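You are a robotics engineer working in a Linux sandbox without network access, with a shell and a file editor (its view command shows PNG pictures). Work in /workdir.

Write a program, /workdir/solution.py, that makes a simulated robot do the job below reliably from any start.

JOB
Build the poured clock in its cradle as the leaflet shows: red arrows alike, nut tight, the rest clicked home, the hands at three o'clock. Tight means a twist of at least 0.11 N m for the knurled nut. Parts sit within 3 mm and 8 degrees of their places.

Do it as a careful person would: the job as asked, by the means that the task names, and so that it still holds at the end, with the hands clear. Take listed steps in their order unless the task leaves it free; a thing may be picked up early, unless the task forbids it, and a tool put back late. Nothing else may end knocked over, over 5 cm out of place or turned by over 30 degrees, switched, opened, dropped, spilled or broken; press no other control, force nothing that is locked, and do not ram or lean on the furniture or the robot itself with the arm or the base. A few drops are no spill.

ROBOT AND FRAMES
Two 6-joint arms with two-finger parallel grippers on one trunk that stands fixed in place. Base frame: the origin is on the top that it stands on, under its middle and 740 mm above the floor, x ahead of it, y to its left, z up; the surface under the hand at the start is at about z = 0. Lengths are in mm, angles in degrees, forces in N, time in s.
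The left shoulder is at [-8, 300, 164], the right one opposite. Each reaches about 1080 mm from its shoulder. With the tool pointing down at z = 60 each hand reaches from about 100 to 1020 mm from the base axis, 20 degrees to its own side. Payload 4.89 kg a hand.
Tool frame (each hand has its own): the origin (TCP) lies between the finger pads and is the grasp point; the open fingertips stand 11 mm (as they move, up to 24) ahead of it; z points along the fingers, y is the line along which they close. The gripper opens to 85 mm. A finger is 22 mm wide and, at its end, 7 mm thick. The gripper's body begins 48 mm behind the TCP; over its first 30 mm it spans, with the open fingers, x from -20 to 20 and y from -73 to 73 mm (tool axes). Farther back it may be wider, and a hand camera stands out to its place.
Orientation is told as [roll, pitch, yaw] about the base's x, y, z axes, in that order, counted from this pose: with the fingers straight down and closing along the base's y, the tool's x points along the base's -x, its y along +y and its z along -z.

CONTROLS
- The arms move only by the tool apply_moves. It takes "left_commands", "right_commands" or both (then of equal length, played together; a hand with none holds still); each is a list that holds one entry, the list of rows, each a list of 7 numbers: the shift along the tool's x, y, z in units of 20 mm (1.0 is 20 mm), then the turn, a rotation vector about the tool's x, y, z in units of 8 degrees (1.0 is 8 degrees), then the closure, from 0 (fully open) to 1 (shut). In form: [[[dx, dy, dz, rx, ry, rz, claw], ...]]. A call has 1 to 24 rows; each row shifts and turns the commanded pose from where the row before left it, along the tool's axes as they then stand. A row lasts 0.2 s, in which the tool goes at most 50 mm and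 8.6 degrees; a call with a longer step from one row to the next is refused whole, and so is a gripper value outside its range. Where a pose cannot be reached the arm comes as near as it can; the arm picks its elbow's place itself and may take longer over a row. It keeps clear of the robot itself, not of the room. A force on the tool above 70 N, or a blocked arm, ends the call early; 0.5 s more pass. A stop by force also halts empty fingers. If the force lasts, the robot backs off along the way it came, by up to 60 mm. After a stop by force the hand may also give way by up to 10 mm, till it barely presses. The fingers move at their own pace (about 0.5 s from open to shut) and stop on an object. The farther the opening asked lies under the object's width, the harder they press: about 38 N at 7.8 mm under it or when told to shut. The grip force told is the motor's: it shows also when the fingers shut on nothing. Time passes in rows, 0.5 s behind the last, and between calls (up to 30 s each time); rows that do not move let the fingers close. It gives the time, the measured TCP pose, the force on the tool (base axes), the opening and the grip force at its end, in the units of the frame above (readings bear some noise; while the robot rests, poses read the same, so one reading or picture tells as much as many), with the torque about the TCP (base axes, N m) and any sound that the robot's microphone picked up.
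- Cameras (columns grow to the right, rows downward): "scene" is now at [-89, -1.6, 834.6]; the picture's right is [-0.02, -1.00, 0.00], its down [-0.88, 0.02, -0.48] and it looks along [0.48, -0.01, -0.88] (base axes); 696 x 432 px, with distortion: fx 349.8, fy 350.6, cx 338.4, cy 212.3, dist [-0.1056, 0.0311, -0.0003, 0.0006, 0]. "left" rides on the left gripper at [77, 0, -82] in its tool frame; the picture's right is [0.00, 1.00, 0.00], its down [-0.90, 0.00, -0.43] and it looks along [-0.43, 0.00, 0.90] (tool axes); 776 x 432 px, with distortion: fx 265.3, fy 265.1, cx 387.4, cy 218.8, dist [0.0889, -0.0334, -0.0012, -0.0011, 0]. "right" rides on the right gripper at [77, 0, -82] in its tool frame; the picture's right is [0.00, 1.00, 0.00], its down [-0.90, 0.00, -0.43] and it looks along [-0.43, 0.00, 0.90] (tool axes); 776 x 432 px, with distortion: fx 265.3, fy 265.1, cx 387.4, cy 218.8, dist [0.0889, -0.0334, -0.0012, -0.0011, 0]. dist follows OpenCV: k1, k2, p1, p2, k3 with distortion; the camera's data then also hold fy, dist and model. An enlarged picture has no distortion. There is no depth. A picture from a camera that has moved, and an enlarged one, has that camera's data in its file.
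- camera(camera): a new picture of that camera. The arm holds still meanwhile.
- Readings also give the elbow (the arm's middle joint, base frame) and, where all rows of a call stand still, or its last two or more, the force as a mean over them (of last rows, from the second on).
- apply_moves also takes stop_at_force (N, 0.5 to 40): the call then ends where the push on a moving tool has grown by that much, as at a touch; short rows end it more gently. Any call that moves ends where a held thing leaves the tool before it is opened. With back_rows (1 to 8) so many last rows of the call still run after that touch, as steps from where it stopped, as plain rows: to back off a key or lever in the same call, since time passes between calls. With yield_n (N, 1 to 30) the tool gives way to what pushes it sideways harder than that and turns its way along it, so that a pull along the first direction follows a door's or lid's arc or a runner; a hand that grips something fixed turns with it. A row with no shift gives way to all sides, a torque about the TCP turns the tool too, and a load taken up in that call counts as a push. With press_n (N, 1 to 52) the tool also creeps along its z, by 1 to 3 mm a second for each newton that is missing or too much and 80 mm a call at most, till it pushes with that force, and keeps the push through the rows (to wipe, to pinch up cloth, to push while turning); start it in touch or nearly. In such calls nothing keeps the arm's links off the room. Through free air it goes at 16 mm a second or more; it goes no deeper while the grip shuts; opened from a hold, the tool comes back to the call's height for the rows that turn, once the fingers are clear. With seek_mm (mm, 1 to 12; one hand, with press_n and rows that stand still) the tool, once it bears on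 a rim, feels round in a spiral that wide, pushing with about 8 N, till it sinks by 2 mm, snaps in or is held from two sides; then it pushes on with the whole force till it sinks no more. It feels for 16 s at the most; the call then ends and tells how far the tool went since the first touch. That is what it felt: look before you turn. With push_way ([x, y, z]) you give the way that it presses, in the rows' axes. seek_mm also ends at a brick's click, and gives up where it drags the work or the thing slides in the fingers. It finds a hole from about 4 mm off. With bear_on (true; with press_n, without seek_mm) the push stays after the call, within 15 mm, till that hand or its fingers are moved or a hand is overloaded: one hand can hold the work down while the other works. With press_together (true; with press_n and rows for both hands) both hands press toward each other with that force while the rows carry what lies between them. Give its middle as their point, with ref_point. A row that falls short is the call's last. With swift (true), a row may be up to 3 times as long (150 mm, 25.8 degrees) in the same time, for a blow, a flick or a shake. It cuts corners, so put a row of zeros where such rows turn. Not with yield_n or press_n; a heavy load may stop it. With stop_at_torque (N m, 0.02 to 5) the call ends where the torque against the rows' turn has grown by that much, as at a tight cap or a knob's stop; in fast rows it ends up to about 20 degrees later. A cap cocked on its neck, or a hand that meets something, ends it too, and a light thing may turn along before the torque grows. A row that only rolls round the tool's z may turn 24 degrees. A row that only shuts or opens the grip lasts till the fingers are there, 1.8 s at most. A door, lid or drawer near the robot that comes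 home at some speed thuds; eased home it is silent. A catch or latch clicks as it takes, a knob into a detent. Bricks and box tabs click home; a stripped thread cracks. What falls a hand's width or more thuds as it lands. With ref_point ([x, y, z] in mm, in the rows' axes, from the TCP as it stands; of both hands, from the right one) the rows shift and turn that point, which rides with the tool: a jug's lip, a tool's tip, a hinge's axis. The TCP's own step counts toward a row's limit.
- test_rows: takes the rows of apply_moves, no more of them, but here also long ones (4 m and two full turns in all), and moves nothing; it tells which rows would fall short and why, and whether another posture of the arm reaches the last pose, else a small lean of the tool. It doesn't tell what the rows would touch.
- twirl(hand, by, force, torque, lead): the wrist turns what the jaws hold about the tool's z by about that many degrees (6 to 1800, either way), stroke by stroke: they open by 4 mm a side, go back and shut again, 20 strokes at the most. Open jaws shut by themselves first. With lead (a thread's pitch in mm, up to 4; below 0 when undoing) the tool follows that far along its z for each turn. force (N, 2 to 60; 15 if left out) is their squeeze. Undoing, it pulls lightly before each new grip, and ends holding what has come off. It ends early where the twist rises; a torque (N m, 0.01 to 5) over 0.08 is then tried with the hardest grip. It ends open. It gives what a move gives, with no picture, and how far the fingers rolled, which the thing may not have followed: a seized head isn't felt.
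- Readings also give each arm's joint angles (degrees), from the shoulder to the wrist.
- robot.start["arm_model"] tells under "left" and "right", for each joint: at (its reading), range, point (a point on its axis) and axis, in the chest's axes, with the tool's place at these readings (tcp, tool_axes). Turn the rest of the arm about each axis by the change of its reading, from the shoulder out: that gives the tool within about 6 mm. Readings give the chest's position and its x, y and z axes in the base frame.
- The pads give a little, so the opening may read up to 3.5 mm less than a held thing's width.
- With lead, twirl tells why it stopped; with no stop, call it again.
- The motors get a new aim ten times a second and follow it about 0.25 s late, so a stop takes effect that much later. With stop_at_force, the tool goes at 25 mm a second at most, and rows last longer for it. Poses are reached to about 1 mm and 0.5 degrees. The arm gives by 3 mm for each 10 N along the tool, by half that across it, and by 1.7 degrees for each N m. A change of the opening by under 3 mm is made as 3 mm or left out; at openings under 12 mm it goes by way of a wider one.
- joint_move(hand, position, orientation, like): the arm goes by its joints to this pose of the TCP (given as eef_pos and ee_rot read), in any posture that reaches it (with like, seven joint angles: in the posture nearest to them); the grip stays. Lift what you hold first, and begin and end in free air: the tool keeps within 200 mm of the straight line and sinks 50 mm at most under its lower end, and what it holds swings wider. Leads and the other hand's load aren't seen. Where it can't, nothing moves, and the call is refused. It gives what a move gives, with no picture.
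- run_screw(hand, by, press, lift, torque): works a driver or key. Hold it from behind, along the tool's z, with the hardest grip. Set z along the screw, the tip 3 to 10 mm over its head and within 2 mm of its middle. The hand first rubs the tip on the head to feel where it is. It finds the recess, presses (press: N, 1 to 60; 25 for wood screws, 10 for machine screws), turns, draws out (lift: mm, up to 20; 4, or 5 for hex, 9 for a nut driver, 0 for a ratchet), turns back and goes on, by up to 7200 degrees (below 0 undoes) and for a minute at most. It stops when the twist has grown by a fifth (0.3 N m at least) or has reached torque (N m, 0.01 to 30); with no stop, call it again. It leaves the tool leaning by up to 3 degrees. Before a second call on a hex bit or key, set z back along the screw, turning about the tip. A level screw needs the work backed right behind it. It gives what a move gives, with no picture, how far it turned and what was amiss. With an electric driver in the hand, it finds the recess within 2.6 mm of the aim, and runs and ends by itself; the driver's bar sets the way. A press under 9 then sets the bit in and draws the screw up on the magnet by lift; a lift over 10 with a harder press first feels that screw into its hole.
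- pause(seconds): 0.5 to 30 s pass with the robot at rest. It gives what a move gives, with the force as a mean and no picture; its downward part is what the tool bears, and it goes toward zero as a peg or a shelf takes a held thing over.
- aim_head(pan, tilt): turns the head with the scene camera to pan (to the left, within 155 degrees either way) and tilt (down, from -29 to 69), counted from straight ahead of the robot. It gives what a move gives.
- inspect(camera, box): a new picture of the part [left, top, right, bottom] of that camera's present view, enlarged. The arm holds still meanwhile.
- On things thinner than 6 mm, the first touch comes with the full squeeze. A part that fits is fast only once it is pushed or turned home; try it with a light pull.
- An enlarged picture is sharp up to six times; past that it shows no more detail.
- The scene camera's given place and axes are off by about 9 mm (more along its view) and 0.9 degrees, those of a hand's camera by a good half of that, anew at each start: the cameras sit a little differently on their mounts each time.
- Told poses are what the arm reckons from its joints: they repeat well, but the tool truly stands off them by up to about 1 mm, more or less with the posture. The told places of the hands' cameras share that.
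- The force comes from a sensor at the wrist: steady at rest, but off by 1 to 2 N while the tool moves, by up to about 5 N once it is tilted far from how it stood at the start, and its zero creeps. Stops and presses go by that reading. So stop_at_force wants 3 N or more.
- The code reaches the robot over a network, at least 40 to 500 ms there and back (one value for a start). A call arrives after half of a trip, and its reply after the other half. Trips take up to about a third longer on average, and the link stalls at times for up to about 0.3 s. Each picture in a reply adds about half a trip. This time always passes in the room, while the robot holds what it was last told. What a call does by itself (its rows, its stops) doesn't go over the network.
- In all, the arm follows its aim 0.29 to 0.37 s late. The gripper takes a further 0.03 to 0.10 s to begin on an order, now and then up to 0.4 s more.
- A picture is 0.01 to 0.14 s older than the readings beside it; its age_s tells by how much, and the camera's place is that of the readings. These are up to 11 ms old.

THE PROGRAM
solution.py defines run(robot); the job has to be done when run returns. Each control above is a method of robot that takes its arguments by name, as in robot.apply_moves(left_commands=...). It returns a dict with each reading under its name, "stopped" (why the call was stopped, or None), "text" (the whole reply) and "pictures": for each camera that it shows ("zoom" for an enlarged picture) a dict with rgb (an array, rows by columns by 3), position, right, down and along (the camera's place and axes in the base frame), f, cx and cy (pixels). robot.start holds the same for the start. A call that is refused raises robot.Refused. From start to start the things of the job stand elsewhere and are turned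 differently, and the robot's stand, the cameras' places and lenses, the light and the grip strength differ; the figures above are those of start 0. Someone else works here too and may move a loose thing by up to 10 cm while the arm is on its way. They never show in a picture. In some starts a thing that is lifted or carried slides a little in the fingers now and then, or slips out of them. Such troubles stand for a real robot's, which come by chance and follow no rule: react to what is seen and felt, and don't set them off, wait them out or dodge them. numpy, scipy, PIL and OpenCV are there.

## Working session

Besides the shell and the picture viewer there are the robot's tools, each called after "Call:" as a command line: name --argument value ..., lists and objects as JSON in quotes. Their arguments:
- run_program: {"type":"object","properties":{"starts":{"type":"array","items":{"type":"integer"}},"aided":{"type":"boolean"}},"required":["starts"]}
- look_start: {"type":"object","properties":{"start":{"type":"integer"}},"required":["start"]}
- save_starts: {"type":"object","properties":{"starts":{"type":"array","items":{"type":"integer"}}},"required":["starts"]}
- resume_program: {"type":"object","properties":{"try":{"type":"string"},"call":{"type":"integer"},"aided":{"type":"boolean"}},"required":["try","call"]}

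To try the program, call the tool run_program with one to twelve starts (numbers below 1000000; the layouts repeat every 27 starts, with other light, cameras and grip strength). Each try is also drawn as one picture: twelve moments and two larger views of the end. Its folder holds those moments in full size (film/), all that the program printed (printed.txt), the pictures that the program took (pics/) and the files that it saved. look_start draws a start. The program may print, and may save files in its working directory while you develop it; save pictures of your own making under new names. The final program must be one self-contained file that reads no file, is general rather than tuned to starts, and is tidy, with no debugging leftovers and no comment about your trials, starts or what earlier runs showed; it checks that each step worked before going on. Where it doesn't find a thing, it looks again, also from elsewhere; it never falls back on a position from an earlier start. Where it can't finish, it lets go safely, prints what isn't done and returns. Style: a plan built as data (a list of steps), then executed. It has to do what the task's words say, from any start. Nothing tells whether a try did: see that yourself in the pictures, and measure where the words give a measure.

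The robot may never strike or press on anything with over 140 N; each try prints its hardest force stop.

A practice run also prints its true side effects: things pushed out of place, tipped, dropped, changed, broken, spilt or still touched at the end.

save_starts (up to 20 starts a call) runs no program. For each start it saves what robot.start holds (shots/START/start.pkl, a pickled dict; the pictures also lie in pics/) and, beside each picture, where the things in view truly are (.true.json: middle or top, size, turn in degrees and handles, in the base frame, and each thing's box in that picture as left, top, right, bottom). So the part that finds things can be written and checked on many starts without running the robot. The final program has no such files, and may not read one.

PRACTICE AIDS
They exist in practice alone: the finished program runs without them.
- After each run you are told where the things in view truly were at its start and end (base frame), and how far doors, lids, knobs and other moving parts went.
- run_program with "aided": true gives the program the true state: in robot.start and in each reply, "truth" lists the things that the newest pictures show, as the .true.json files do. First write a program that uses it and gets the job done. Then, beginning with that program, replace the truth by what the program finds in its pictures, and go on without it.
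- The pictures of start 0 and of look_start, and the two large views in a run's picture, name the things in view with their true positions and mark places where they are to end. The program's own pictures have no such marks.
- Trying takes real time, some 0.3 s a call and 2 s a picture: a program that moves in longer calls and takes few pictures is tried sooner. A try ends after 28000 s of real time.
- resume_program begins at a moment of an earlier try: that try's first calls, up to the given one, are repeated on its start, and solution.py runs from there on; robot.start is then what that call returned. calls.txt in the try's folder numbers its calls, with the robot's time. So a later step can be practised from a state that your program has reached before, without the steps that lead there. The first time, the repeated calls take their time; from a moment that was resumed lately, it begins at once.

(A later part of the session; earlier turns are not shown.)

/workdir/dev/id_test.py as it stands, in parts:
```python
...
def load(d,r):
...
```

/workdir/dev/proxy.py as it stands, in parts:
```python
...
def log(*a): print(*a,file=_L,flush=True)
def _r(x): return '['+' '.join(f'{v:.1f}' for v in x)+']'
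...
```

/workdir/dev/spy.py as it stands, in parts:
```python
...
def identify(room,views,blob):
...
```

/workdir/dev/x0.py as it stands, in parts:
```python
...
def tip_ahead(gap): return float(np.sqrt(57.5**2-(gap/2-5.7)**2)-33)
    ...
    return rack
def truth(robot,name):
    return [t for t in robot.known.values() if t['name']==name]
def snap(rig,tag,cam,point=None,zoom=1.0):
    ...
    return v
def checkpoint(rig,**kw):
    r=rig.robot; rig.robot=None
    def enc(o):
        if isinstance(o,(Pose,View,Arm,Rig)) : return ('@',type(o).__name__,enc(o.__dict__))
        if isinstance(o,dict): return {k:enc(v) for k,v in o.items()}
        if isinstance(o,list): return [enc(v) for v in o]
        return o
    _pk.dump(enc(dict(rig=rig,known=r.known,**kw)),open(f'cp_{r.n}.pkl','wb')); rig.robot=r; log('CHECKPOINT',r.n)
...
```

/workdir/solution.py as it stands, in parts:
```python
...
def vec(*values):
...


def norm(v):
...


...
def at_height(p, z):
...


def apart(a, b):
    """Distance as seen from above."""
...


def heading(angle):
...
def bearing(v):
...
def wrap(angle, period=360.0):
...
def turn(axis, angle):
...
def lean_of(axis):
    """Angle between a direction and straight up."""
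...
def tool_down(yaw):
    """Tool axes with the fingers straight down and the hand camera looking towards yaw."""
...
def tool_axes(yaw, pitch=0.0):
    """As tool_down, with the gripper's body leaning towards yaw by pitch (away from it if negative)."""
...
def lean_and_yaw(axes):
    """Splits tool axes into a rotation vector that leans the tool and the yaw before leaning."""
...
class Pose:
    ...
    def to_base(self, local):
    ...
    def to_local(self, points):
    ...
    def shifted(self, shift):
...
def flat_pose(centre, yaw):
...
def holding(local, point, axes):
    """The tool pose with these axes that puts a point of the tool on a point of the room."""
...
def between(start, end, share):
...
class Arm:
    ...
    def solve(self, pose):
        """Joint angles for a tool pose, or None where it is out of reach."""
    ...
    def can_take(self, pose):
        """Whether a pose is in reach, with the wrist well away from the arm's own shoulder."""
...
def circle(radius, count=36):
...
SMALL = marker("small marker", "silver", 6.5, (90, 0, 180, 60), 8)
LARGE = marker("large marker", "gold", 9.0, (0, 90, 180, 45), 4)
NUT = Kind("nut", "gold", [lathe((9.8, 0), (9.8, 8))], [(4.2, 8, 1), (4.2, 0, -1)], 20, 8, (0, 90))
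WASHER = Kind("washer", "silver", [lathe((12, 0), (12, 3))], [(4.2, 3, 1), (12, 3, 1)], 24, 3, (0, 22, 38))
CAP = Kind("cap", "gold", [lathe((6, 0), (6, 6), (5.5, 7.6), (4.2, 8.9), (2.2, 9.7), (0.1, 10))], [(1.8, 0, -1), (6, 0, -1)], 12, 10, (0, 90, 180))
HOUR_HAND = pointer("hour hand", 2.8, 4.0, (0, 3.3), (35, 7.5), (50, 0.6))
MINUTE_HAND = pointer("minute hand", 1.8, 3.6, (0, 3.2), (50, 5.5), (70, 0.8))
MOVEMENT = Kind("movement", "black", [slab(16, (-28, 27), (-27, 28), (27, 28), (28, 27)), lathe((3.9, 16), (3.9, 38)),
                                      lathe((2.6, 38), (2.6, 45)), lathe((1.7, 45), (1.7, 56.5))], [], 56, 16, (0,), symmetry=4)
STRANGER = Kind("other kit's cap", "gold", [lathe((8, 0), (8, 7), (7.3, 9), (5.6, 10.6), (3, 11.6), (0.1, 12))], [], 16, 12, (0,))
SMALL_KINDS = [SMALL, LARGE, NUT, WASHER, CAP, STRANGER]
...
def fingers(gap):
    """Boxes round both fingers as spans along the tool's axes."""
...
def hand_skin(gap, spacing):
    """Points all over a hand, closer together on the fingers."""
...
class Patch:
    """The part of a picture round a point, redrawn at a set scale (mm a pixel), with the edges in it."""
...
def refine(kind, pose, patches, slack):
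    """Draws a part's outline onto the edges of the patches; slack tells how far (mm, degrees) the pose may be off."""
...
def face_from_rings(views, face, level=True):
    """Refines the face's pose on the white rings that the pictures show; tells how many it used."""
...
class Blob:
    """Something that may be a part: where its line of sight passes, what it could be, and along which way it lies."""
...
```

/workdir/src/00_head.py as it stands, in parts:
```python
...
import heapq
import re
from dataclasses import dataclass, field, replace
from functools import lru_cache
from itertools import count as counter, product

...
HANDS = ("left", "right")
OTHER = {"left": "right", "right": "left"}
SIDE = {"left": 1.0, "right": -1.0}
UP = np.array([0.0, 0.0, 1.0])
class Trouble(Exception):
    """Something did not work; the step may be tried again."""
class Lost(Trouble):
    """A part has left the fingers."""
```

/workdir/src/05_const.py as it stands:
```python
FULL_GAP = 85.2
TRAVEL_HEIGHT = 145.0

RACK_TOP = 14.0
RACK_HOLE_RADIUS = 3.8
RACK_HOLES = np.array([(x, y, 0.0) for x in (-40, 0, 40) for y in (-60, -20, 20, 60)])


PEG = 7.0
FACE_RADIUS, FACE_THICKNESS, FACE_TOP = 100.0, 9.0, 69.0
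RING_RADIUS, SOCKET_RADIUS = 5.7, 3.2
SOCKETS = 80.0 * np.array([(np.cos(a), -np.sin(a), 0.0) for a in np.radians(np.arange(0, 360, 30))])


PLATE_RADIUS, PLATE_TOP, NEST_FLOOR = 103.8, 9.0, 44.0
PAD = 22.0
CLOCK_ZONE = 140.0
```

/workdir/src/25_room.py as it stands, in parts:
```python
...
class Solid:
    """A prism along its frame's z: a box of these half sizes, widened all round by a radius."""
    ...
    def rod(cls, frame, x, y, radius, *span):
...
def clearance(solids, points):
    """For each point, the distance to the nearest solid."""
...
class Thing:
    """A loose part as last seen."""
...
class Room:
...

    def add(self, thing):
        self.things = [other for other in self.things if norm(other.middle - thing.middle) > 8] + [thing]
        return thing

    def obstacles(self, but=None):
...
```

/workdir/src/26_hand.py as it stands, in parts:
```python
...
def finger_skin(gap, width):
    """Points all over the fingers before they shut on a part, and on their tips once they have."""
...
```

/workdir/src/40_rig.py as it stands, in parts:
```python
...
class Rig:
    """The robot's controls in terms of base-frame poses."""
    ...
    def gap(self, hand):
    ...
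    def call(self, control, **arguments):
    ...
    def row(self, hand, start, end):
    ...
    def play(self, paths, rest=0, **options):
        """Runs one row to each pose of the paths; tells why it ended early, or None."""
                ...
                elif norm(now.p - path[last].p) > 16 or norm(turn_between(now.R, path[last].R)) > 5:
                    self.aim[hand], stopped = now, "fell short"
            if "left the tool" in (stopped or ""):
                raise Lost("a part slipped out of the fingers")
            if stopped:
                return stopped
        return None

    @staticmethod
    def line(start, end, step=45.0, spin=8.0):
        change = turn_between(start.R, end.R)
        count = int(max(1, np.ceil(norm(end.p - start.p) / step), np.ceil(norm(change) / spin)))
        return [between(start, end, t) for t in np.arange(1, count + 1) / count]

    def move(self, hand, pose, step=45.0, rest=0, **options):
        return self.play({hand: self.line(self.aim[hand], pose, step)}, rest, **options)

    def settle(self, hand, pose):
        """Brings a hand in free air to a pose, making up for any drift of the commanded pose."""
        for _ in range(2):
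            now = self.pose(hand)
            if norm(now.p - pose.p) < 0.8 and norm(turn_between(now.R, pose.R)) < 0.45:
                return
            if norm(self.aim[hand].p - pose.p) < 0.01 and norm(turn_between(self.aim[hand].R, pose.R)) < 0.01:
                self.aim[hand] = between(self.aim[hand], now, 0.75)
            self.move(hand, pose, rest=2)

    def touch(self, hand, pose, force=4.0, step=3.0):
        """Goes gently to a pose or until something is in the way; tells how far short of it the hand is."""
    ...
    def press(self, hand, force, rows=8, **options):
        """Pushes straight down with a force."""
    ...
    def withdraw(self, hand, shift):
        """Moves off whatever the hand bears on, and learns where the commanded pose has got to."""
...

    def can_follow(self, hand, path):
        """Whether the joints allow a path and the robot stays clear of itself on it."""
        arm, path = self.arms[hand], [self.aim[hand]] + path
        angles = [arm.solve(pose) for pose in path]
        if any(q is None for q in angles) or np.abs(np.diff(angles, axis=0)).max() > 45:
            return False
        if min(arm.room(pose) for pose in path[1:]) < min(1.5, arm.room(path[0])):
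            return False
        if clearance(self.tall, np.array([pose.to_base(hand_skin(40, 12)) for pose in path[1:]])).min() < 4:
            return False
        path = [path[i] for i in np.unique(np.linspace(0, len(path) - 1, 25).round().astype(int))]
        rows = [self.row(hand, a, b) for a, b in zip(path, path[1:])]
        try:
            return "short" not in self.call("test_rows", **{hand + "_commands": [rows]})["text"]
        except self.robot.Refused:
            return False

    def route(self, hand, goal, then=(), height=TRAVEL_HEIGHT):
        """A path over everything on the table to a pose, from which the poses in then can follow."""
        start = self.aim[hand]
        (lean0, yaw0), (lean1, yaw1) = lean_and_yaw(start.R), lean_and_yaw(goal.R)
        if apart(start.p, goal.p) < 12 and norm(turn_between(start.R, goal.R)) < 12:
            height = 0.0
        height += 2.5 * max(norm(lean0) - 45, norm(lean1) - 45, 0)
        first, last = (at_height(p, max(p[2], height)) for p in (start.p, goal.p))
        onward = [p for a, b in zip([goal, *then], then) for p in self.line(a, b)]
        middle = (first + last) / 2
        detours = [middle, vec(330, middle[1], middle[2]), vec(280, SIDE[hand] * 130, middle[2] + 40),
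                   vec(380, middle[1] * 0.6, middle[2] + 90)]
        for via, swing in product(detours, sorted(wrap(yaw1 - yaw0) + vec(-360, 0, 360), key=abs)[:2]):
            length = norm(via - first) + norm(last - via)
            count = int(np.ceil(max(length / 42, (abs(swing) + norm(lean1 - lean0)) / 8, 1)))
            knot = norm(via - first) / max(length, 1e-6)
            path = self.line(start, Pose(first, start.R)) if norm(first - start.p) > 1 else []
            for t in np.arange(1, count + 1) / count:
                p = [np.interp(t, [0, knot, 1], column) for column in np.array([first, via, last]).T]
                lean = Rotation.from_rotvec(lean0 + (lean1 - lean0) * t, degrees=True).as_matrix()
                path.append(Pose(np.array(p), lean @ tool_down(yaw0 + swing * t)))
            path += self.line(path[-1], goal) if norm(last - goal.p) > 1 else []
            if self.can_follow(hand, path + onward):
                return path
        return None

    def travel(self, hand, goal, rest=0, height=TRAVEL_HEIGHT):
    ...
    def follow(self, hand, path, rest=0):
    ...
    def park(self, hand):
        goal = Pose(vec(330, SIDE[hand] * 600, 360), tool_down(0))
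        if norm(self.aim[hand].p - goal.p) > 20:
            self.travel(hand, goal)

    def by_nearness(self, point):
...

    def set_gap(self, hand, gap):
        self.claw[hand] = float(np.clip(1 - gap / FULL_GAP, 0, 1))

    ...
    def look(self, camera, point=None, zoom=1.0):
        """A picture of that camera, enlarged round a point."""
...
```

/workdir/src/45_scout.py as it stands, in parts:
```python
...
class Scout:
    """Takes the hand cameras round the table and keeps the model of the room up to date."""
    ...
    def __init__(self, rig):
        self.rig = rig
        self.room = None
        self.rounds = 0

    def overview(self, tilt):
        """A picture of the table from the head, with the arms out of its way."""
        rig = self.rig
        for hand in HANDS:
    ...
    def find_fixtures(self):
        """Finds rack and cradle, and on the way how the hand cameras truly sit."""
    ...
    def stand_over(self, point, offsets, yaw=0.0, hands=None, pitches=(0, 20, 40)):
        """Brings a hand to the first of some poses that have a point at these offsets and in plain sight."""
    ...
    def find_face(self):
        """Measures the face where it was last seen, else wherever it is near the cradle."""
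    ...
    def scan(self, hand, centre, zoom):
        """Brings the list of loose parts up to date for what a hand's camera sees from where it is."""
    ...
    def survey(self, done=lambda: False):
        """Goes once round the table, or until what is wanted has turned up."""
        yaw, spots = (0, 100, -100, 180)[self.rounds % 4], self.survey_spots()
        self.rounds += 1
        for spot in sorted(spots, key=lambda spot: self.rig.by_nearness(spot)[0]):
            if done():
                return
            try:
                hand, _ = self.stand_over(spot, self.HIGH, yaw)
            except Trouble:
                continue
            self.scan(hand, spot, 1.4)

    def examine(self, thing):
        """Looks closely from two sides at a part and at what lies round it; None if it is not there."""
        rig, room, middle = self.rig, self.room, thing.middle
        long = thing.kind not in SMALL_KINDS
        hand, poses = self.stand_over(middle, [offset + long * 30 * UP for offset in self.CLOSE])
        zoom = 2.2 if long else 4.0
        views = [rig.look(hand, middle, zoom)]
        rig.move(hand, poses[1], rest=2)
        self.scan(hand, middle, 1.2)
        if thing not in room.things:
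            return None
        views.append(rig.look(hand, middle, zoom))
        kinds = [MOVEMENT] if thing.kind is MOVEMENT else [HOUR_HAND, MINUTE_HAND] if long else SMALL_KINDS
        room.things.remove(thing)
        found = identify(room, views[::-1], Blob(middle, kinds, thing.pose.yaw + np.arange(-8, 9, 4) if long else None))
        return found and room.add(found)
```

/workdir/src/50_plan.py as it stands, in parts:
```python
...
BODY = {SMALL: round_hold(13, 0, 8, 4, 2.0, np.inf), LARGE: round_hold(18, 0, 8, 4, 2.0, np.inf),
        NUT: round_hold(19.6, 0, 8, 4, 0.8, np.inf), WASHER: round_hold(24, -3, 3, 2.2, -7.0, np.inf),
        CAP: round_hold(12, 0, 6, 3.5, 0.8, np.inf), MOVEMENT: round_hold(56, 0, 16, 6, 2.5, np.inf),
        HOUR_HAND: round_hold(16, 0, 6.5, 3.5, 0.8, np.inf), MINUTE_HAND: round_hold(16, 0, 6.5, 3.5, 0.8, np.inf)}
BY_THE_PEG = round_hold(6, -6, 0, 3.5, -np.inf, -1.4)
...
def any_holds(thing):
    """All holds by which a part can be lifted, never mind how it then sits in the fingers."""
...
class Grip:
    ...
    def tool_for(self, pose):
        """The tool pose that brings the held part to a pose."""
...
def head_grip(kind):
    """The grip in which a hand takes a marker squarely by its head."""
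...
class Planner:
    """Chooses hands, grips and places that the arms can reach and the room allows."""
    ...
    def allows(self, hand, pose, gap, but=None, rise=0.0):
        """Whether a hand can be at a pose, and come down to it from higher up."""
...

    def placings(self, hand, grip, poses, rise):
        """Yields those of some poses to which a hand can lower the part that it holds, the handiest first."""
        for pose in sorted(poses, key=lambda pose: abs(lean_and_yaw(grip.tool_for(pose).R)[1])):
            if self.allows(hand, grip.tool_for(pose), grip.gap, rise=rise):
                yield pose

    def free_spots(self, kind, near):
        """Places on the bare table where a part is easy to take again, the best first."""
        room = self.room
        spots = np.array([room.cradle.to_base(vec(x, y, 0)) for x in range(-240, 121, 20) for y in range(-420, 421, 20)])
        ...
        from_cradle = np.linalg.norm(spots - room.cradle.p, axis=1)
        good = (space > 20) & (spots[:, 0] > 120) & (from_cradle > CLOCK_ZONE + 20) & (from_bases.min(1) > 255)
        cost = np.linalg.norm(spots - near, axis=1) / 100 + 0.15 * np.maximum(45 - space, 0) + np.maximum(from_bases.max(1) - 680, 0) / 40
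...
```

```bash
cd /workdir && python3 - <<'E'
s=open('src/40_rig.py').read()
old=s[s.index("    def can_follow(self"):s.index("    def route(self")]
s=s.replace(old,'''    def can_follow(self, paths):
        """Whether the joints allow the paths and the robot stays clear of itself on them."""
        rows = {}
        for hand, path in paths.items():
            arm, path = self.arms[hand], [self.aim[hand]] + path
            angles = [arm.solve(pose) for pose in path]
            if any(q is None for q in angles) or np.abs(np.diff(angles, axis=0)).max() > 45:
                return False
            if min(arm.room(pose) for pose in path[1:]) < min(1.5, arm.room(path[0])):
                return False
            if clearance(self.tall, np.array([pose.to_base(hand_skin(40, 12)) for pose in path[1:]])).min() < 4:
                return False
            path = [path[i] for i in np.unique(np.linspace(0, len(path) - 1, 25).round().astype(int))]
            rows[hand + "_commands"] = [[self.row(hand, a, b) for a, b in zip(path, path[1:])]]
        try:
            return "short" not in self.call("test_rows", **rows)["text"]
        except self.robot.Refused:
            return False

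''').replace("self.can_follow(hand, path + onward)","self.can_follow({hand: path + onward})")
s=s.replace('''    def settle(self''','''    def move_both(self, goals, step, rest=0, **options):
        """Takes both hands in step along straight lines."""
        shares = np.linspace(0, 1, max(len(self.line(self.aim[h], goals[h], step)) for h in HANDS) + 1)[1:]
        return self.play({h: [between(self.aim[h], goals[h], share) for share in shares] for h in HANDS}, rest, **options)

    def settle(self''')
s=s.replace('''        if norm(self.aim[hand].p - goal.p) > 20:
            self.travel(hand, goal)
''','''        if norm(self.aim[hand].p - goal.p) < 20:
            return
        if path := self.route(hand, goal):
            return self.follow(hand, path)
        self.move(hand, Pose(at_height(self.aim[hand].p, 330), self.aim[hand].R))
        self.call("joint_move", hand=hand, position=list(map(float, goal.p)), orientation=[0, 0, 0],
                  like=list(map(float, np.insert(self.arms[hand].solve(goal), 2, 0))))
        self.aim[hand] = self.pose(hand)
''')
s=s.replace('''    def set_gap(self''','''    def twirl(self, hand, angle, torque, lead):
        """Turns what is between the jaws stroke by stroke; tells whether it got as tight as asked."""
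        reply = self.call("twirl", hand=hand, by=angle, force=15, torque=torque, lead=lead)
        self.aim[hand] = self.pose(hand)
        self.set_gap(hand, self.gap(hand))
        return "rose to the torque" in (reply["stopped"] or "")

    def set_gap(self''')
open('src/40_rig.py','w').write(s)

s=open('src/45_scout.py').read()
s=s.replace('''        self.rounds = 0
''','''        self.rounds = 0
        self.side = 0.0
        self.leads = []
        self.nothing_at = []
''')
old=s[s.index("    def examine(self"):]
s=s.replace(old,'''    def look_round(self, point, yaws):
        """Scans a place from several sides."""
        for yaw in yaws:
            with suppress(Trouble):
                hand, _ = self.stand_over(at_height(point, 50), self.OVER_CLOCK, yaw)
                self.scan(hand, point, 1.2)

    def examine(self, thing):
        """Looks closely from two sides at a part and at what lies round it; None if it is not there."""
        rig, room, middle = self.rig, self.room, thing.middle
        long = thing.kind not in SMALL_KINDS
        side = self.side + 110 * self.letdowns(thing)
        hand, poses = self.stand_over(middle, [offset + long * 30 * UP for offset in self.CLOSE], side)
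        zoom = 2.2 if long else 4.0
        views = [rig.look(hand, middle, zoom)]
        rig.move(hand, poses[1], rest=2)
        views.append(rig.look(hand, middle, zoom))
        room.forget(thing)
        kinds = [MOVEMENT] if thing.kind is MOVEMENT else [HOUR_HAND, MINUTE_HAND] if long else SMALL_KINDS
        found = identify(room, views[::-1], Blob(middle, kinds, thing.pose.yaw + np.arange(-8, 9, 4) if long else None))
        if found:
            room.add(found)
        else:
            self.nothing_at.append(middle)
        self.scan(hand, middle, 1.2)
        return found and room.add(found)

    def letdowns(self, thing):
        """How often a close look has found nothing where a part now seems to be."""
        return sum(norm(point - thing.middle) < 10 for point in self.nothing_at)

    def still_there(self, hand, thing):
        """Whether a hand's camera sees a part where it was measured."""
        kind, view = thing.kind, self.rig.look(hand, thing.middle, 4.0 if thing.kind in SMALL_KINDS else 2.0)
        patch = Patch(view, thing.middle, kind.reach + 8, 0.28 * max(1.0, kind.reach / 25))
        fit, pose = refine(kind, thing.pose, [patch], vec(2, 2, 0.3, 1, 1, 10))
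        return fit > 0.7 * thing.fit and norm(pose.to_base(kind.middle) - thing.middle) < 2

    def each(self, wanted):
        """Yields the wanted ones of the parts that are known, one after the other and freshly measured."""
        done = []
        for _ in range(16):
            things = [thing for thing in self.room.things if wanted(thing) and thing not in done and self.letdowns(thing) < 3]
            if not things:
                return
            done.append(min(things, key=lambda thing: (self.letdowns(thing), thing.sure, -thing.fit)))
            try:
                done.append(self.examine(done[-1]))
            except Trouble:
                continue
            if done[-1] and wanted(done[-1]):
                yield done[-1]

    def search(self, kind):
        """Looks for a part of a kind: where one was lost, among those that may have been mistaken, then all round."""
        def known():
            return any(thing.kind is kind and not self.letdowns(thing) for thing in self.room.things)

        while self.leads and not known():
            self.look_round(self.leads.pop(), (self.side, self.side + 150))
        if not known():
            list(self.each(lambda thing: not thing.sure and thing.kind.colour == kind.colour and not known()))
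        self.survey(known)


''').replace('''        self.rounds += 1
        for spot''','''        self.rounds += not done()
        for spot''')
open('src/45_scout.py','w').write(s)
s=open('src/25_room.py').read()
s=s.replace('''    def add(self, thing):
        self.things = [other for other in self.things if norm(other.middle - thing.middle) > 8] + [thing]
        return thing
''','''    def forget(self, thing):
        """Takes off the list whatever is noted at a part's place."""
        self.things = [other for other in self.things if norm(other.middle - thing.middle) > 8]

    def add(self, thing):
        self.forget(thing)
        self.things.append(thing)
        return thing
''')
open('src/25_room.py','w').write(s)
s=open('src/00_head.py').read()
s=s.replace("import re\n","import re\nfrom contextlib import suppress\n").replace("counter, product","counter, islice, product").replace("dataclass, field, replace","dataclass, replace")
open('src/00_head.py','w').write(s)
s=open('src/05_const.py').read()
s=s.replace("CLOCK_ZONE = 140.0","CLOCK_ZONE = 125.0")
open('src/05_const.py','w').write(s)
s=open('src/50_plan.py').read()
s=s.replace("CLOCK_ZONE + 20","CLOCK_ZONE + 40")
s=s.rstrip('\n')+'''

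    def rests(self, hand, kind, grip):
        """Yields tool poses in which a hand can leave the part that it holds on the table, as stably as it can."""
        stable = (0, 90) if kind in (SMALL, LARGE) else (0, 180) if kind in (NUT, WASHER) else (0,)
        options = []
        for pitch in range(-60, 61, 6):
            axes = tool_axes(0, pitch)
            lowest = (grip.held.to_base(kind.points) @ axes[2]).min()
            drop = max(lowest - (finger_skin(round(grip.gap), round(grip.hold.width)) @ axes[2]).min() + 0.6, 0)
            askew = min(abs(lean_of(axes @ grip.held.R[:, 2]) - tilt) for tilt in stable)
            options.append((askew / 8 + abs(pitch) / 30 + drop, pitch, drop - lowest))
        spots = self.free_spots(kind, self.rig.aim[hand].p)[:40:4]
        for (_, pitch, height), spot, yaw in product(sorted(options)[:4], spots, (0, 60, -60, 120, -120, 180)):
            axes = tool_axes(yaw, pitch)
            pose = Pose(at_height(spot - axes @ grip.held.to_base(kind.middle), height), axes)
            if self.allows(hand, pose, grip.gap, rise=70):
                yield pose


'''
open('src/50_plan.py','w').write(s)
E
cat > src/55_handle.py <<'E'
# ---------------------------------------------------------------- handling the small parts

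@dataclass
class Seats:
    """The poses in which a part may be at home; it starts down lead above one and counts as in from loose above it."""

    kind: Kind
    poses: list
    lead: float
    loose: float

    @classmethod
    def round(cls, kind, points, lead, loose):
        return cls(kind, [flat_pose(point, yaw) for point in points for yaw in range(0, 360, 30)], lead, loose)


class Handler:
    """Picks parts up, passes them from hand to hand, brings them to their seats and puts them down."""

    def __init__(self, rig, scout):
        self.rig, self.scout, self.room = rig, scout, scout.room
        self.planner = Planner(rig, scout.room)
        self.loads = {}

    def fetch(self, seats):
        """Gets a part into a hand in a grip in which it can go to one of its seats; tells which hand."""
        kind = seats.kind
        for _ in range(6):
            awkward = []
            for thing in self.scout.each(lambda thing: thing.kind is kind):
                if hand := self.take_for(thing, seats):
                    return hand
                awkward.append(thing)
            if not any(self.set_aside(thing) for thing in awkward) and not any(self.work_free(thing) for thing in awkward):
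                self.scout.search(kind)
        raise Trouble(f"found no {kind.name} that can be picked up")

    def take_for(self, thing, seats):
        """Takes a standing part as it stands, and a lying marker by its peg for the other hand to take its head."""
        kind, planner = thing.kind, self.planner

        def gets_home(hand, grip):
            return next(planner.placings(hand, grip, seats.poses, seats.lead), None) is not None

        def drawback(hand, grip):
            off_axis = grip.slant > 4 or abs(grip.held.p[0]) > 0.6
            return None if kind is NUT and off_axis or not gets_home(hand, grip) else 0.06 * grip.slant

        if thing.tilt < 50:
            return self.take(thing, planner.picks(thing, [BODY[kind]], drawback))
        if kind not in (SMALL, LARGE) or abs(thing.tilt - 90) > 12:
            return None
        givers = [hand for hand in HANDS if gets_home(OTHER[hand], head_grip(kind))]
        picks = planner.picks(thing, [BY_THE_PEG], lambda hand, grip: 0.5 * (grip.held.p[0] < 0) if hand in givers else None, [0])
        giver = self.take(thing, picks)
        return giver and self.hand_over(giver)

    def take(self, thing, picks):
        """Makes the first of some grips that the robot has a way to; tells with which hand, or None."""
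        for hand, grip in islice(picks, 20):
            self.rig.park(OTHER[hand])
            if path := self.rig.route(hand, grip.near, [grip.pose, grip.away]):
                self.rig.set_gap(hand, grip.gap)
                self.rig.follow(hand, path, rest=2)
                self.confirm(hand, thing, grip.near)
                self.grasp(hand, thing, grip)
                return hand
        return None

    def confirm(self, hand, thing, pose):
        """Makes sure from a hand's pose just short of a part that the part has stayed where it was."""
        self.rig.settle(hand, pose)
        if not self.scout.still_there(hand, thing):
            again = self.scout.examine(thing)
            if not again or again.kind is not thing.kind or norm(again.pose.p - thing.pose.p) > 2:
                raise Trouble(f"the {thing.kind.name} is no longer where it was")
            self.rig.park(OTHER[hand])
            self.rig.travel(hand, pose, rest=2)
            self.rig.settle(hand, pose)

    def grasp(self, hand, thing, grip):
        rig = self.rig
        if rig.touch(hand, grip.pose, step=5) > 1.5 or not self.fits(rig.grip(hand, 0), grip):
            self.planner.failed.append(grip.pose)
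            rig.grip(hand, grip.gap)
            rig.move(hand, grip.near, step=10)
            raise Trouble(f"the fingers did not get hold of the {thing.kind.name}")
        off = rig.pose(hand).to_local(grip.pose.p) * (thing.kind is not NUT, 0, 1)
        self.room.forget(thing)
        self.loads[hand] = thing.kind, replace(grip, held=grip.held.shifted(off))
        self.planner.failed.append(grip.pose)
        rig.move(hand, grip.away, step=8)
        self.check_load(hand)
        self.planner.failed.pop()

    @staticmethod
    def fits(gap, grip):
        """Whether the fingers stand as far apart as a grip should leave them."""
        return grip.hold.width - (3.6 if grip.hold.closing is None else 7.5) < gap < grip.hold.width + 2

    def check_load(self, hand):
        kind, grip = self.loads[hand]
        if not self.fits(self.rig.gap(hand), grip):
            raise Lost(f"the {kind.name} is no longer in the fingers")

    def hand_over(self, giver):
        """Holds a marker out by its peg, head slanting up, for the other hand to take; tells that hand."""
        rig, taker = self.rig, OTHER[giver]
        kind, giving = self.loads[giver]
        taking, lean = head_grip(kind), turn(heading(0), 45 * SIDE[giver])
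        axis = lean @ UP
        axes = max((lean.T @ tool_down(yaw) for yaw in (90, -90)), key=lambda axes: axes @ giving.held.R[:, 2] @ axis)
        for point in self.meeting_points(giver):
            offer, take = holding(giving.held.p, point, axes), holding(taking.held.p, point, lean @ tool_down(0))
            ready = take.shifted(35 * axis)
            if rig.arms[giver].can_take(offer) and rig.arms[taker].can_take(ready) and (path := rig.route(giver, offer)):
                rig.follow(giver, path, rest=2)
                if path := rig.route(taker, ready, [take]):
                    break
        else:
            raise Trouble("the hands have no place to meet")
        rig.set_gap(taker, taking.gap)
        rig.follow(taker, path, rest=2)
        rig.settle(giver, offer)
        rig.settle(taker, ready)
        self.check_load(giver)
        if rig.touch(taker, take, step=5) > 1.5 or not self.fits(rig.grip(taker, 0), taking):
            rig.grip(taker, taking.gap)
            rig.move(taker, ready.shifted(30 * axis), step=15)
            raise Trouble(f"the {taker} hand did not get hold of the marker's head")
        self.loads = {taker: (kind, taking)}
        rig.grip(giver, 16)
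        rig.move(giver, offer.shifted(-50 * axes[:, 2] - 8 * axis), step=20)
        self.check_load(taker)
        return taker

    def meeting_points(self, giver):
        """Points low over the table and beside the clock, from where a marker would not fall far."""
        points = [self.room.cradle.to_base(vec(-20, y, 140)) for y in (-170, 170)]
        return sorted(points, key=lambda point: abs(point[1] - 60 * SIDE[giver])) + [vec(330, 0, 200)]

    def insert(self, hand, seats):
        """Lowers the held part into a seat, feeling for the hole where it meets a rim; tells the pose that it has gone to."""
        rig, (kind, grip) = self.rig, self.loads[hand]
        rig.park(OTHER[hand])
        far = max(0.0, grip.held.p[2] * 0 + self.overhang(grip))
        homes = [pose.shifted(far * UP) for pose in seats.poses]
        for home in islice(self.planner.placings(hand, grip, homes, seats.lead), 12):
            down, over = grip.tool_for(home), grip.tool_for(home.shifted((seats.lead - far) * UP))
            if path := rig.route(hand, over, [down]):
                break
        else:
            raise Trouble(f"the {hand} hand has no way to the {kind.name}'s seat")
        rig.follow(hand, path, rest=2)
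        rig.settle(hand, over)
        self.check_load(hand)
        clicks = rig.clicks
        for seeks in range(4):
            rig.touch(hand, Pose(at_height(rig.aim[hand].p, down.p[2] - 2), down.R))
            if rig.clicks > clicks or rig.pose(hand).p[2] - down.p[2] < seats.loose + 0.5 * seeks:
                return home.shifted(-far * UP)
            if seeks < 3:
                rig.press(hand, 9, rows=4, seek_mm=4)
        rig.withdraw(hand, (seats.lead + 10) * UP)
        raise Trouble(f"the {kind.name} does not go into its seat")

    @staticmethod
    def overhang(grip):
        """How far the fingertips stand out under a part that is held from above."""
        return 0.6 - grip.held.to_local(finger_skin(round(grip.gap), round(grip.hold.width)))[:, 2].min()

    def let_go(self, hand, shift=35 * UP):
        _, grip = self.loads.pop(hand)
        self.rig.grip(hand, grip.gap)
        self.rig.withdraw(hand, shift)

    def set_aside(self, thing):
        """Moves a part to an open place on the table; tells whether it could be picked up at all."""
        hand = self.take(thing, self.planner.picks(thing, any_holds(thing), lambda hand, grip: 0))
        if hand:
            self.put_down(hand)
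        return bool(hand)

    def put_down(self, hand):
        rig, (kind, grip) = self.rig, self.loads[hand]
        rig.park(OTHER[hand])
        for pose in islice(self.planner.rests(hand, kind, grip), 20):
            if path := rig.route(hand, pose.shifted(25 * UP), [pose]):
                rig.follow(hand, path, rest=1)
                self.check_load(hand)
                rig.touch(hand, pose.shifted(-1.5 * UP), step=5)
                rig.move(hand, rig.aim[hand].shifted(0.5 * UP))
                now = rig.pose(hand)
                self.room.add(Thing(kind, Pose(now.to_base(grip.held.p), now.R @ grip.held.R)))
                return self.let_go(hand, -45 * now.R[:, 2])
        raise Trouble(f"there is no place to put the {kind.name} down")

    def work_free(self, thing):
        """Makes room round a part that the fingers cannot get at; tells whether anything could be done."""
        def in_the_way(other):
            return other.kind is not STRANGER and 8 < norm(other.middle - thing.middle) < other.kind.reach + 45

        return any(self.set_aside(other) for other in self.scout.each(in_the_way))

    def empty_hands(self):
        """Puts down whatever a hand still holds, and notes where a part was lost."""
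        rig = self.rig
        for hand, (kind, grip) in list(self.loads.items()):
            try:
                if rig.gap(hand) < 2:
                    raise Lost(f"the {kind.name} is gone")
                self.loads[hand] = kind, replace(grip, hold=replace(grip.hold, width=rig.gap(hand)))
                self.put_down(hand)
            except Lost:
                self.scout.leads.append(at_height(rig.pose(hand).p, 0))
                self.loads.pop(hand, None)
                rig.grip(hand, grip.gap)


E
python3 - <<'E'
s=open('/workdir/src/55_handle.py').read()
s=s.replace("far = max(0.0, grip.held.p[2] * 0 + self.overhang(grip))","far = self.overhang(grip)")
s=s.replace("return 0.6 - grip.held.to_local(finger_skin(round(grip.gap), round(grip.hold.width)))[:, 2].min()","return max(0.6 - grip.held.to_local(finger_skin(round(grip.gap), round(grip.hold.width)))[:, 2].min(), 0.0)")
s=s.replace('''            return next(planner.placings(hand, grip, seats.poses, seats.lead), None) is not None''','''            return next(planner.placings(hand, grip, seats.poses, seats.lead), None) is not None''')
old=s[s.index("    @staticmethod\n    def overhang"):s.index("    def let_go")]
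s=s.replace(old,"")
s=s.replace('''        far = self.overhang(grip)
        homes = [pose.shifted(far * UP) for pose in seats.poses]
        for home in islice(self.planner.placings(hand, grip, homes, seats.lead), 12):
            down, over = grip.tool_for(home), grip.tool_for(home.shifted((seats.lead - far) * UP))
''','''        for home, down in islice(self.planner.placings(hand, grip, seats.poses, seats.lead), 12):
            over = grip.tool_for(home.shifted(seats.lead * UP))
''').replace("return home.shifted(-far * UP)","return home")
open('/workdir/src/55_handle.py','w').write(s)
s=open('/workdir/src/50_plan.py').read()
old=s[s.index("    def placings("):s.index("    def free_spots")]
s=s.replace(old,'''    def placings(self, hand, grip, poses, rise):
        """Yields those of some poses that a hand can bring its part to, each with the lowest tool pose over it."""
        tips = grip.held.to_local(finger_skin(round(grip.gap), round(grip.hold.width)))[:, 2].min()
        tools = [(pose, grip.tool_for(pose).shifted(max(0.6 - tips, 0) * UP)) for pose in poses]
        for pose, tool in sorted(tools, key=lambda pair: abs(lean_and_yaw(pair[1].R)[1]) - 0.3 * apart(pair[0].p, self.rig.arms[hand].base)):
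            if self.allows(hand, tool, grip.gap, rise=rise):
                yield pose, tool

''')
open('/workdir/src/50_plan.py','w').write(s)
E
cat > src/58_face.py <<'E'
# ---------------------------------------------------------------- carrying the face

class FaceCarry:
    """One trip of the face to the shaft, squeezed by its rim between the sides of both hands' open fingers."""

    GAP, LIFT, SQUEEZE = 60.0, 50.0, 14.0
    RADIUS = np.sqrt(FACE_RADIUS ** 2 - (GAP / 2) ** 2) + PAD / 2

    def __init__(self, rig, planner, face, goal):
        self.rig, self.planner, self.face, self.goal = rig, planner, face, goal
        self.swing = float(np.clip(wrap(goal.yaw - face.yaw), -90, 90))
        self.side, self.radius, self.zero = 90.0, self.RADIUS + 8, None

    def hands(self, share, lift, aside=0 * UP):
        """Both hands' poses a share of the way along, their cameras looking inwards."""
        side = self.side + self.swing * (share - 0.5)
        centre = self.face.p + (self.goal.p - self.face.p) * share + aside
        centre = centre + (lift + tip_ahead(self.GAP) - FACE_THICKNESS - 3) * UP
        return {h: Pose(centre + SIDE[h] * self.radius * heading(side), tool_down(side + 180 * (h == "left"))) for h in HANDS}

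    def paths(self, shares):
        poses = [self.hands(share, self.LIFT) for share in shares]
        return {h: [pose[h] for pose in poses] for h in HANDS}

    @property
    def shares(self):
        return np.linspace(0, 1, int(max(apart(self.face.p, self.goal.p) / 14, abs(self.swing) / 3.5, 1)) + 2)

    def approach(self):
        """Brings the hands to opposite sides of the face, from where both can make the whole trip."""
        rig = self.rig
        for self.side in sorted(range(30, 151, 10), key=lambda side: abs(side - 90)):
            ends = [self.hands(0, 0), self.hands(1, 0)]
            if not all(self.planner.allows(h, end[h], self.GAP, rise=70) for end, h in product(ends, HANDS)):
                continue
            with suppress(Trouble):
                for hand in HANDS:
                    rig.park(hand)
                for hand in HANDS:
                    rig.set_gap(hand, self.GAP)
                    rig.travel(hand, self.hands(0, 70)[hand], rest=2)
                way = self.paths(self.shares)
                if rig.can_follow({h: [ends[0][h], *way[h], ends[1][h]] for h in HANDS}):
                    return
        raise Trouble("the hands cannot reach round the face")

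    def squeeze(self, share):
        """The smaller of the forces with which the hands press on the rim."""
        inward = heading(self.side + self.swing * (share - 0.5))
        return min(SIDE[h] * (self.rig.force(h) - self.zero[h]) @ inward for h in HANDS)

    def take(self):
        rig = self.rig
        seen, rings = face_from_rings([rig.look(hand, self.face.p, 1.2) for hand in HANDS], self.face)
        if rings < 6 or apart(seen.p, self.face.p) > 3:
            raise Trouble("the face is no longer where it was")
        rig.move_both(self.hands(0, 25), 25)
        if rig.move_both(self.hands(0, 0), 5, rest=2, stop_at_force=6):
            raise Trouble("the fingers met something beside the face")
        self.zero = {h: rig.force(h) for h in HANDS}
        for self.radius in self.RADIUS + vec(1, -1, -3, -4, -5, -6, -7, -8, -9):
            rig.move_both(self.hands(0, 0), 1.5, rest=2)
            if self.squeeze(0) > self.SQUEEZE:
                return
        raise Trouble("the hands get no hold on the face")

    def lower(self, share, aside=0 * UP):
        """Lets the face down till it bears on something; tells whether that is all the way."""
        self.rig.move_both(self.hands(share, -3, aside), 4, stop_at_force=6)
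        return self.rig.aim["left"].p[2] - self.hands(share, 0)["left"].p[2] < 3

    def carry(self):
        rig = self.rig
        rig.move_both(self.hands(0, self.LIFT), 8, rest=2)
        if self.squeeze(0) < self.SQUEEZE / 2:
            raise Trouble("the face did not come along")
        stopped = rig.play(self.paths(self.shares[1:]), rest=2)
        if stopped or self.squeeze(1) < self.SQUEEZE / 3:
            raise Trouble("the face did not arrive over the shaft")
        for aside in [0 * UP, *circle(1.5, 5), *circle(3.5, 8)]:
            rig.move_both(self.hands(1, self.LIFT - 5, aside), 10)
            if self.lower(1, aside):
                return
        raise Trouble("the face does not go over the shaft")

    def take_back(self):
        """Returns the face from wherever it has got to on its way."""
        middle = (self.rig.aim["left"].p + self.rig.aim["right"].p) / 2
        share = min(self.shares, key=lambda share: apart(self.face.p + (self.goal.p - self.face.p) * share, middle))
        self.rig.move_both(self.hands(share, self.LIFT), 8)
        self.rig.play(self.paths(self.shares[self.shares <= share][::-1]))
        self.lower(0)

    def let_go(self):
        rig = self.rig
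        rig.play({h: [Pose(rig.aim[h].to_base(vec(out, 0, 0)), rig.aim[h].R) for out in (1, 2, 3, 5, 8, 12, 16)] for h in HANDS})
        rig.move_both({h: rig.aim[h].shifted(80 * UP) for h in HANDS}, 30)

    def run(self):
        self.approach()
        try:
            self.take()
            try:
                self.carry()
            except Trouble:
                self.take_back()
                raise
        finally:
            self.let_go()


E
cat > src/60_build.py <<'E'
# ---------------------------------------------------------------- the job

PIN_TOP, THREAD_START = 100.5, 78.0
HOME_HEIGHT = {WASHER: FACE_TOP, NUT: 72.0, HOUR_HAND: 82.0, MINUTE_HAND: 89.0, CAP: 95.5}
NUT_TORQUE = 0.16


class Builder:
    """The steps of the job. Each checks its own result, raises Trouble if that is wanting, and can be taken up again."""

    def __init__(self, robot):
        self.rig = Rig(robot)
        self.scout = Scout(self.rig)
        self.room = self.handler = None
        self.free_sockets = {LARGE: [0, 3, 6, 9], SMALL: [1, 2, 4, 5, 7, 8, 10, 11]}
        self.unfastened = None
        self.fitted = {}

    def look_round(self):
        self.scout.find_fixtures()
        self.room, self.handler = self.scout.room, Handler(self.rig, self.scout)
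        self.room.fixed.append(Solid.rod(self.scout.find_face(), 0, 0, 52, -FACE_TOP, -FACE_THICKNESS))
        self.scout.survey()

    def clear_cradle(self):
        """Moves aside the parts that the face would cover."""
        def covered_later(thing):
            return thing.kind is not MOVEMENT and apart(thing.middle, self.room.cradle.p) < CLOCK_ZONE

        for _ in range(5):
            self.scout.look_round(self.room.cradle.p, self.scout.side + vec(45, 135, -135, -45))
            moved = {thing: self.handler.set_aside(thing) for thing in self.scout.each(covered_later)}
            stuck = [thing for thing in moved if not moved[thing] and apart(thing.middle, self.room.cradle.p) < PLATE_RADIUS + 5]
            if not stuck and not any(moved.values()):
                return
            if not any(moved.values()) and not any(self.handler.work_free(thing) for thing in stuck):
                break
        raise Trouble("a part cannot be got out of the cradle")

    def seat_movement(self):
        cradle = self.room.cradle
        poses = [flat_pose(at_height(cradle.p, NEST_FLOOR), cradle.yaw + turned) for turned in (0, 90, 180, 270)]
        self.note(MOVEMENT, self.place(Seats(MOVEMENT, poses, 18, 3)))

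    def lay_face(self):
        goal = flat_pose(at_height(self.room.cradle.p, FACE_TOP), self.room.cradle.yaw)
        for _ in range(4):
            face = self.scout.find_face()
            if apart(face.p, goal.p) < 3 and abs(wrap(face.yaw - goal.yaw)) < 3:
                return
            FaceCarry(self.rig, self.handler.planner, face, goal).run()
            self.room.face = goal
        raise Trouble("the face does not lie as the cradle's arrow shows")

    def thread_washer(self):
        self.note(WASHER, self.place(Seats.round(WASHER, [self.on_shaft(FACE_TOP)], PIN_TOP + 5 - FACE_TOP, 5)))

    def screw_nut(self):
        rig, home = self.rig, flat_pose(self.on_shaft(HOME_HEIGHT[NUT]), 0)
        if not self.unfastened:
            self.unfastened = self.place(Seats.round(NUT, [self.on_shaft(THREAD_START)], PIN_TOP + 5 - THREAD_START, 2.5))
        for _ in range(5):
            above = self.feel_top(NUT, home, 12, lead=25)[1]
            hand = self.come_down(home.p + (max(above, 0) + 3) * UP, NUT.width, 30, lead=25)
            tight = rig.twirl(hand, float(np.clip(360 * (above + 1), 360, 1100)), NUT_TORQUE, lead=1.0)
            rig.withdraw(hand, 30 * UP)
            if tight and abs(above) < 2:
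                self.unfastened = None
                return self.note(NUT, home)
        raise Trouble("the nut does not get tight")

    def measure_face(self):
        face, cradle = self.scout.find_face(), self.room.cradle
        if apart(face.p, cradle.p) > 3 or abs(wrap(face.yaw - cradle.yaw)) > 6:
            raise Trouble("the face has shifted in the cradle")

    def set_marker(self, kind):
        sockets = {i: self.room.face.to_base(SOCKETS[i]) for i in self.free_sockets[kind]}
        home = self.click_in(Seats.round(kind, sockets.values(), PEG + 6, 4), gap=0)
        self.free_sockets[kind].remove(min(sockets, key=lambda i: apart(sockets[i], home.p)))

    def set_hand(self, kind, hour):
        home = flat_pose(self.on_shaft(HOME_HEIGHT[kind]), self.room.face.yaw - 30 * hour)
        self.click_in(Seats(kind, [home], PIN_TOP + 5 - home.p[2], 4), gap=8)

    def set_cap(self):
        self.click_in(Seats.round(CAP, [self.on_shaft(HOME_HEIGHT[CAP])], 10, 2.6), gap=0)

    def stand_back(self):
        for hand in HANDS:
            self.rig.park(hand)

    def on_shaft(self, height):
        return at_height(self.room.face.p, height)

    def note(self, kind, home):
        self.fitted[kind] = home
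        self.room.fixed += Thing(kind, home).solids

    def place(self, seats, force=0):
        """Fetches a part, lowers it into a seat, pushes if it has not clicked, and lets go; tells where it is."""
        hand = self.handler.fetch(seats)
        clicks = self.rig.clicks
        home = self.handler.insert(hand, seats)
        if force and self.rig.clicks == clicks:
            self.rig.press(hand, force)
            self.rig.press(hand, 3, rows=5)
        self.handler.let_go(hand)
        return home

    def click_in(self, seats, gap):
        """Places a part and, until it clicks, presses on it ever harder with fingertips that stand a gap apart."""
        rig, clicks = self.rig, self.rig.clicks
        self.unfastened = home = self.unfastened or self.place(seats, force=14)
        if rig.clicks == clicks:
            hand, above = self.feel_top(seats.kind, home, gap, lead=12)
            for force in (20, 32, 44, 52) if -2.5 < above < 4 else ():
                rig.press(hand, force, rows=10)
                if rig.clicks > clicks:
                    break
            rig.withdraw(hand, 45 * UP)
        if rig.clicks == clicks:
            hand, above = self.feel_top(seats.kind, home, gap, lead=12)
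            rig.withdraw(hand, 20 * UP)
            if not -2.5 < above < 4:
                self.unfastened = None
                self.scout.leads.append(home.p)
            if not -2.5 < above < 0.6:
                raise Trouble(f"the {seats.kind.name} has not clicked home")
        self.unfastened = None
        self.note(seats.kind, home)
        return home

    def come_down(self, point, width, gap, lead):
        """Lowers a hand's fingertips, a gap apart, to where they would be at a point when shut to a width; tells the hand."""
        rig = self.rig
        for hand, yaw in product(sorted(HANDS, key=lambda h: apart(rig.aim[h].p, point)), (0, 45, -45, 90, -90)):
            pose = Pose(point + tip_ahead(width) * UP, tool_down(yaw))
            if rig.arms[hand].can_take(pose):
                rig.park(OTHER[hand])
                if rig.aim[hand].p[2] < pose.p[2] + lead:
                    rig.withdraw(hand, (pose.p[2] + lead - rig.aim[hand].p[2]) * UP)
                if path := rig.route(hand, pose.shifted(lead * UP), [pose]):
                    rig.grip(hand, gap)
                    rig.follow(hand, path, rest=2)
                    rig.settle(hand, pose.shifted(lead * UP))
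                    rig.touch(hand, pose)
                    return hand
        raise Trouble(f"no hand reaches {point.round()}")

    def feel_top(self, kind, home, gap, lead):
        """Brings fingertips down on a part; tells the hand, and how far above its home the part stands."""
        hand = self.come_down(home.p + (kind.height - 3) * UP, gap, gap, lead + 3)
        return hand, self.rig.pose(hand).p[2] - tip_ahead(gap) - home.p[2] - kind.height

    def recover(self):
        """Gets the hands empty and out of the way, and has things looked at from another side next time."""
        self.scout.side = wrap(self.scout.side + 70)
        with suppress(Trouble):
            if self.handler:
                self.handler.empty_hands()
            self.stand_back()


@dataclass
class Step:
    words: str
    action: callable
    arguments: tuple = ()


PLAN = [
    Step("find the cradle, the rack, the face and the loose parts", Builder.look_round),
    Step("move aside what the face would cover", Builder.clear_cradle),
    Step("lay the movement in the nest", Builder.seat_movement),
    Step("lay the face on it, red arrows alike", Builder.lay_face),
    Step("put the washer on the shaft", Builder.thread_washer),
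    Step("screw the nut tight", Builder.screw_nut),
    Step("check that the face has kept its place", Builder.measure_face),
    *[Step(f"click large marker {n + 1} of 4 home", Builder.set_marker, (LARGE,)) for n in range(4)],
    *[Step(f"click small marker {n + 1} of 8 home", Builder.set_marker, (SMALL,)) for n in range(8)],
    Step("click the hour hand on, pointing at three", Builder.set_hand, (HOUR_HAND, 3)),
    Step("click the minute hand on, pointing at twelve", Builder.set_hand, (MINUTE_HAND, 12)),
    Step("click the cap on", Builder.set_cap),
    Step("take the hands clear", Builder.stand_back),
]
ATTEMPTS = 6


def carry_out(builder, step):
    """Tries a step until it has worked; tells whether it has."""
    for _ in range(ATTEMPTS):
        try:
            step.action(builder, *step.arguments)
            return True
        except (Trouble, builder.rig.robot.Refused) as trouble:
            print(f"{step.words}: {trouble}")
            builder.recover()
    return False


def run(robot):
    builder = Builder(robot)
    for number, step in enumerate(PLAN):
        if not carry_out(builder, step):
            print("Not done:", "; ".join(step.words for step in PLAN[number:]))
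            return
    print("The clock is built.")
E
cat > dev/full.py <<'E'
# ---- dev wrapper: checkpoints before each step, resuming, notes in the log
import sys as _sys, types as _types, io as _io
_mod=_types.ModuleType('sol'); _sys.modules['sol']=_mod
for _n,_c in list(globals().items()):
    if isinstance(_c,type) and _c.__module__==Pose.__module__ or isinstance(_c,type) and _c.__module__=='sol': _c.__module__='sol'; setattr(_mod,_n,_c)
    elif isinstance(_c,type) and _n in ('Arm Kind Solid Thing Room View Plan Patch Blob Sweep Rig Scout Hold Grip Planner Seats Handler Builder').split(): _c.__module__='sol'; setattr(_mod,_n,_c)
def _ids(): return {k.name:k for k in SMALL_KINDS+[HOUR_HAND,MINUTE_HAND,MOVEMENT]}
def save_state(b,i):
    r=b.rig.robot
    class P(_pk.Pickler):
        def persistent_id(s,o): return 'robot' if o is r else o.name if isinstance(o,Kind) else None
    with open(f'cp_{r.n}.pkl','wb') as f: P(f).dump((b,i,r.n))
def load_state(robot,path):
    class U(_pk.Unpickler):
        def persistent_load(s,k): return robot if k=='robot' else _ids()[k]
    b,i,robot.n=U(open(path,'rb')).load(); return b,i
def _wrap(cls,name,show=lambda *a,**k:'',out=None):
    f=getattr(cls,name)
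    def g(self,*a,**k):
        t0=_time.time(); log('>>',name,show(*a,**k)); r=f(self,*a,**k)
        if out: log('<<',name,out(r),f'{_time.time()-t0:.0f}s')
        return r
    setattr(cls,name,g)
def _t(t,*a,**k): return t and f'{t.kind.name} {_r(t.middle)} t{t.tilt:.0f} b{bearing(t.pose.R[:,2]) if t.tilt>9 else t.pose.yaw:.0f} fit{t.fit:.2f}'
_wrap(Scout,'examine',_t,_t); _wrap(Scout,'search',lambda k:k.name); _wrap(Scout,'still_there',out=str); _wrap(Scout,'find_face',out=lambda f:f'{_r(f.p)} {f.yaw:.1f}')
_wrap(Handler,'grasp',lambda h,t,g:f'{h} {_t(t)} w{g.hold.width:.1f} gap{g.gap:.0f} skew{g.hold.cost:.1f} lean{lean_of(-g.pose.R[:,2]):.0f} held{_r(g.held.p)} at{_r(g.pose.p)}')
for _n in ('set_aside','work_free'): _wrap(Handler,_n,_t,str)
for _n in ('hand_over','put_down'): _wrap(Handler,_n,str)
_wrap(Handler,'insert',out=lambda p:_r(p.p)); _wrap(Builder,'feel_top',out=lambda r:f'{r[1]:.1f}')
_print=print
def print(*a): log('!!',*a); _SAID.append(' '.join(map(str,a)))
_SAID=[]
def run(robot):
    global print
    cfg=dict(resume=None,stop=99,patch=None); cfg.update(globals().get('CFG',{}))
    b,i=load_state(robot,cfg['resume']) if cfg['resume'] else (Builder(robot),0)
    if cfg['patch']: cfg['patch'](b)
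    try:
        for i in range(i,min(len(PLAN),cfg['stop'])):
            save_state(b,i); log('STEP',i,robot.n,PLAN[i].words,f'real{_time.time()-robot.t0:.0f}')
            if not carry_out(b,PLAN[i]): _SAID.append(f'GAVE UP at {i}'); break
        else: save_state(b,i+1); _SAID.append('DONE')
        if b.room and i>3:
            c=at_height(b.room.cradle.p,75); h,_=b.scout.stand_over(c,[vec(45,0,150)]); snap(b.rig,'end',h,c,1.4); b.stand_back()
    finally:
        print=_print; print(' | '.join(s.split(': ')[-1][:45] for s in _SAID)[-330:])
E
python3 - <<'E'
s=open('/workdir/dev/x0.py').read()
open('/workdir/dev/x1.py','w').write(s[s.index('def truth('):s.index('def checkpoint(')])
E
cat > dev/mk.sh <<'E'
#!/bin/bash
# mk.sh ["python dict args for CFG"] [extra files] : dev build of the whole program
cd /workdir; echo "CFG=dict($1)" > tmp/cfg.py; shift
cat src/*.py dev/x1.py dev/proxy_head.py dev/spy.py dev/full.py "$@" tmp/cfg.py dev/proxy_tail.py > solution.py; python3 -m py_compile solution.py
E
chmod +x dev/mk.sh; sed -n '1,/^_run=run/p' dev/proxy.py | head -n -1 > dev/proxy_head.py; sed -n '/^_run=run/,$p' dev/proxy.py > dev/proxy_tail.py
dev/mk.sh "stop=9"
```

```text
(no output)
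```

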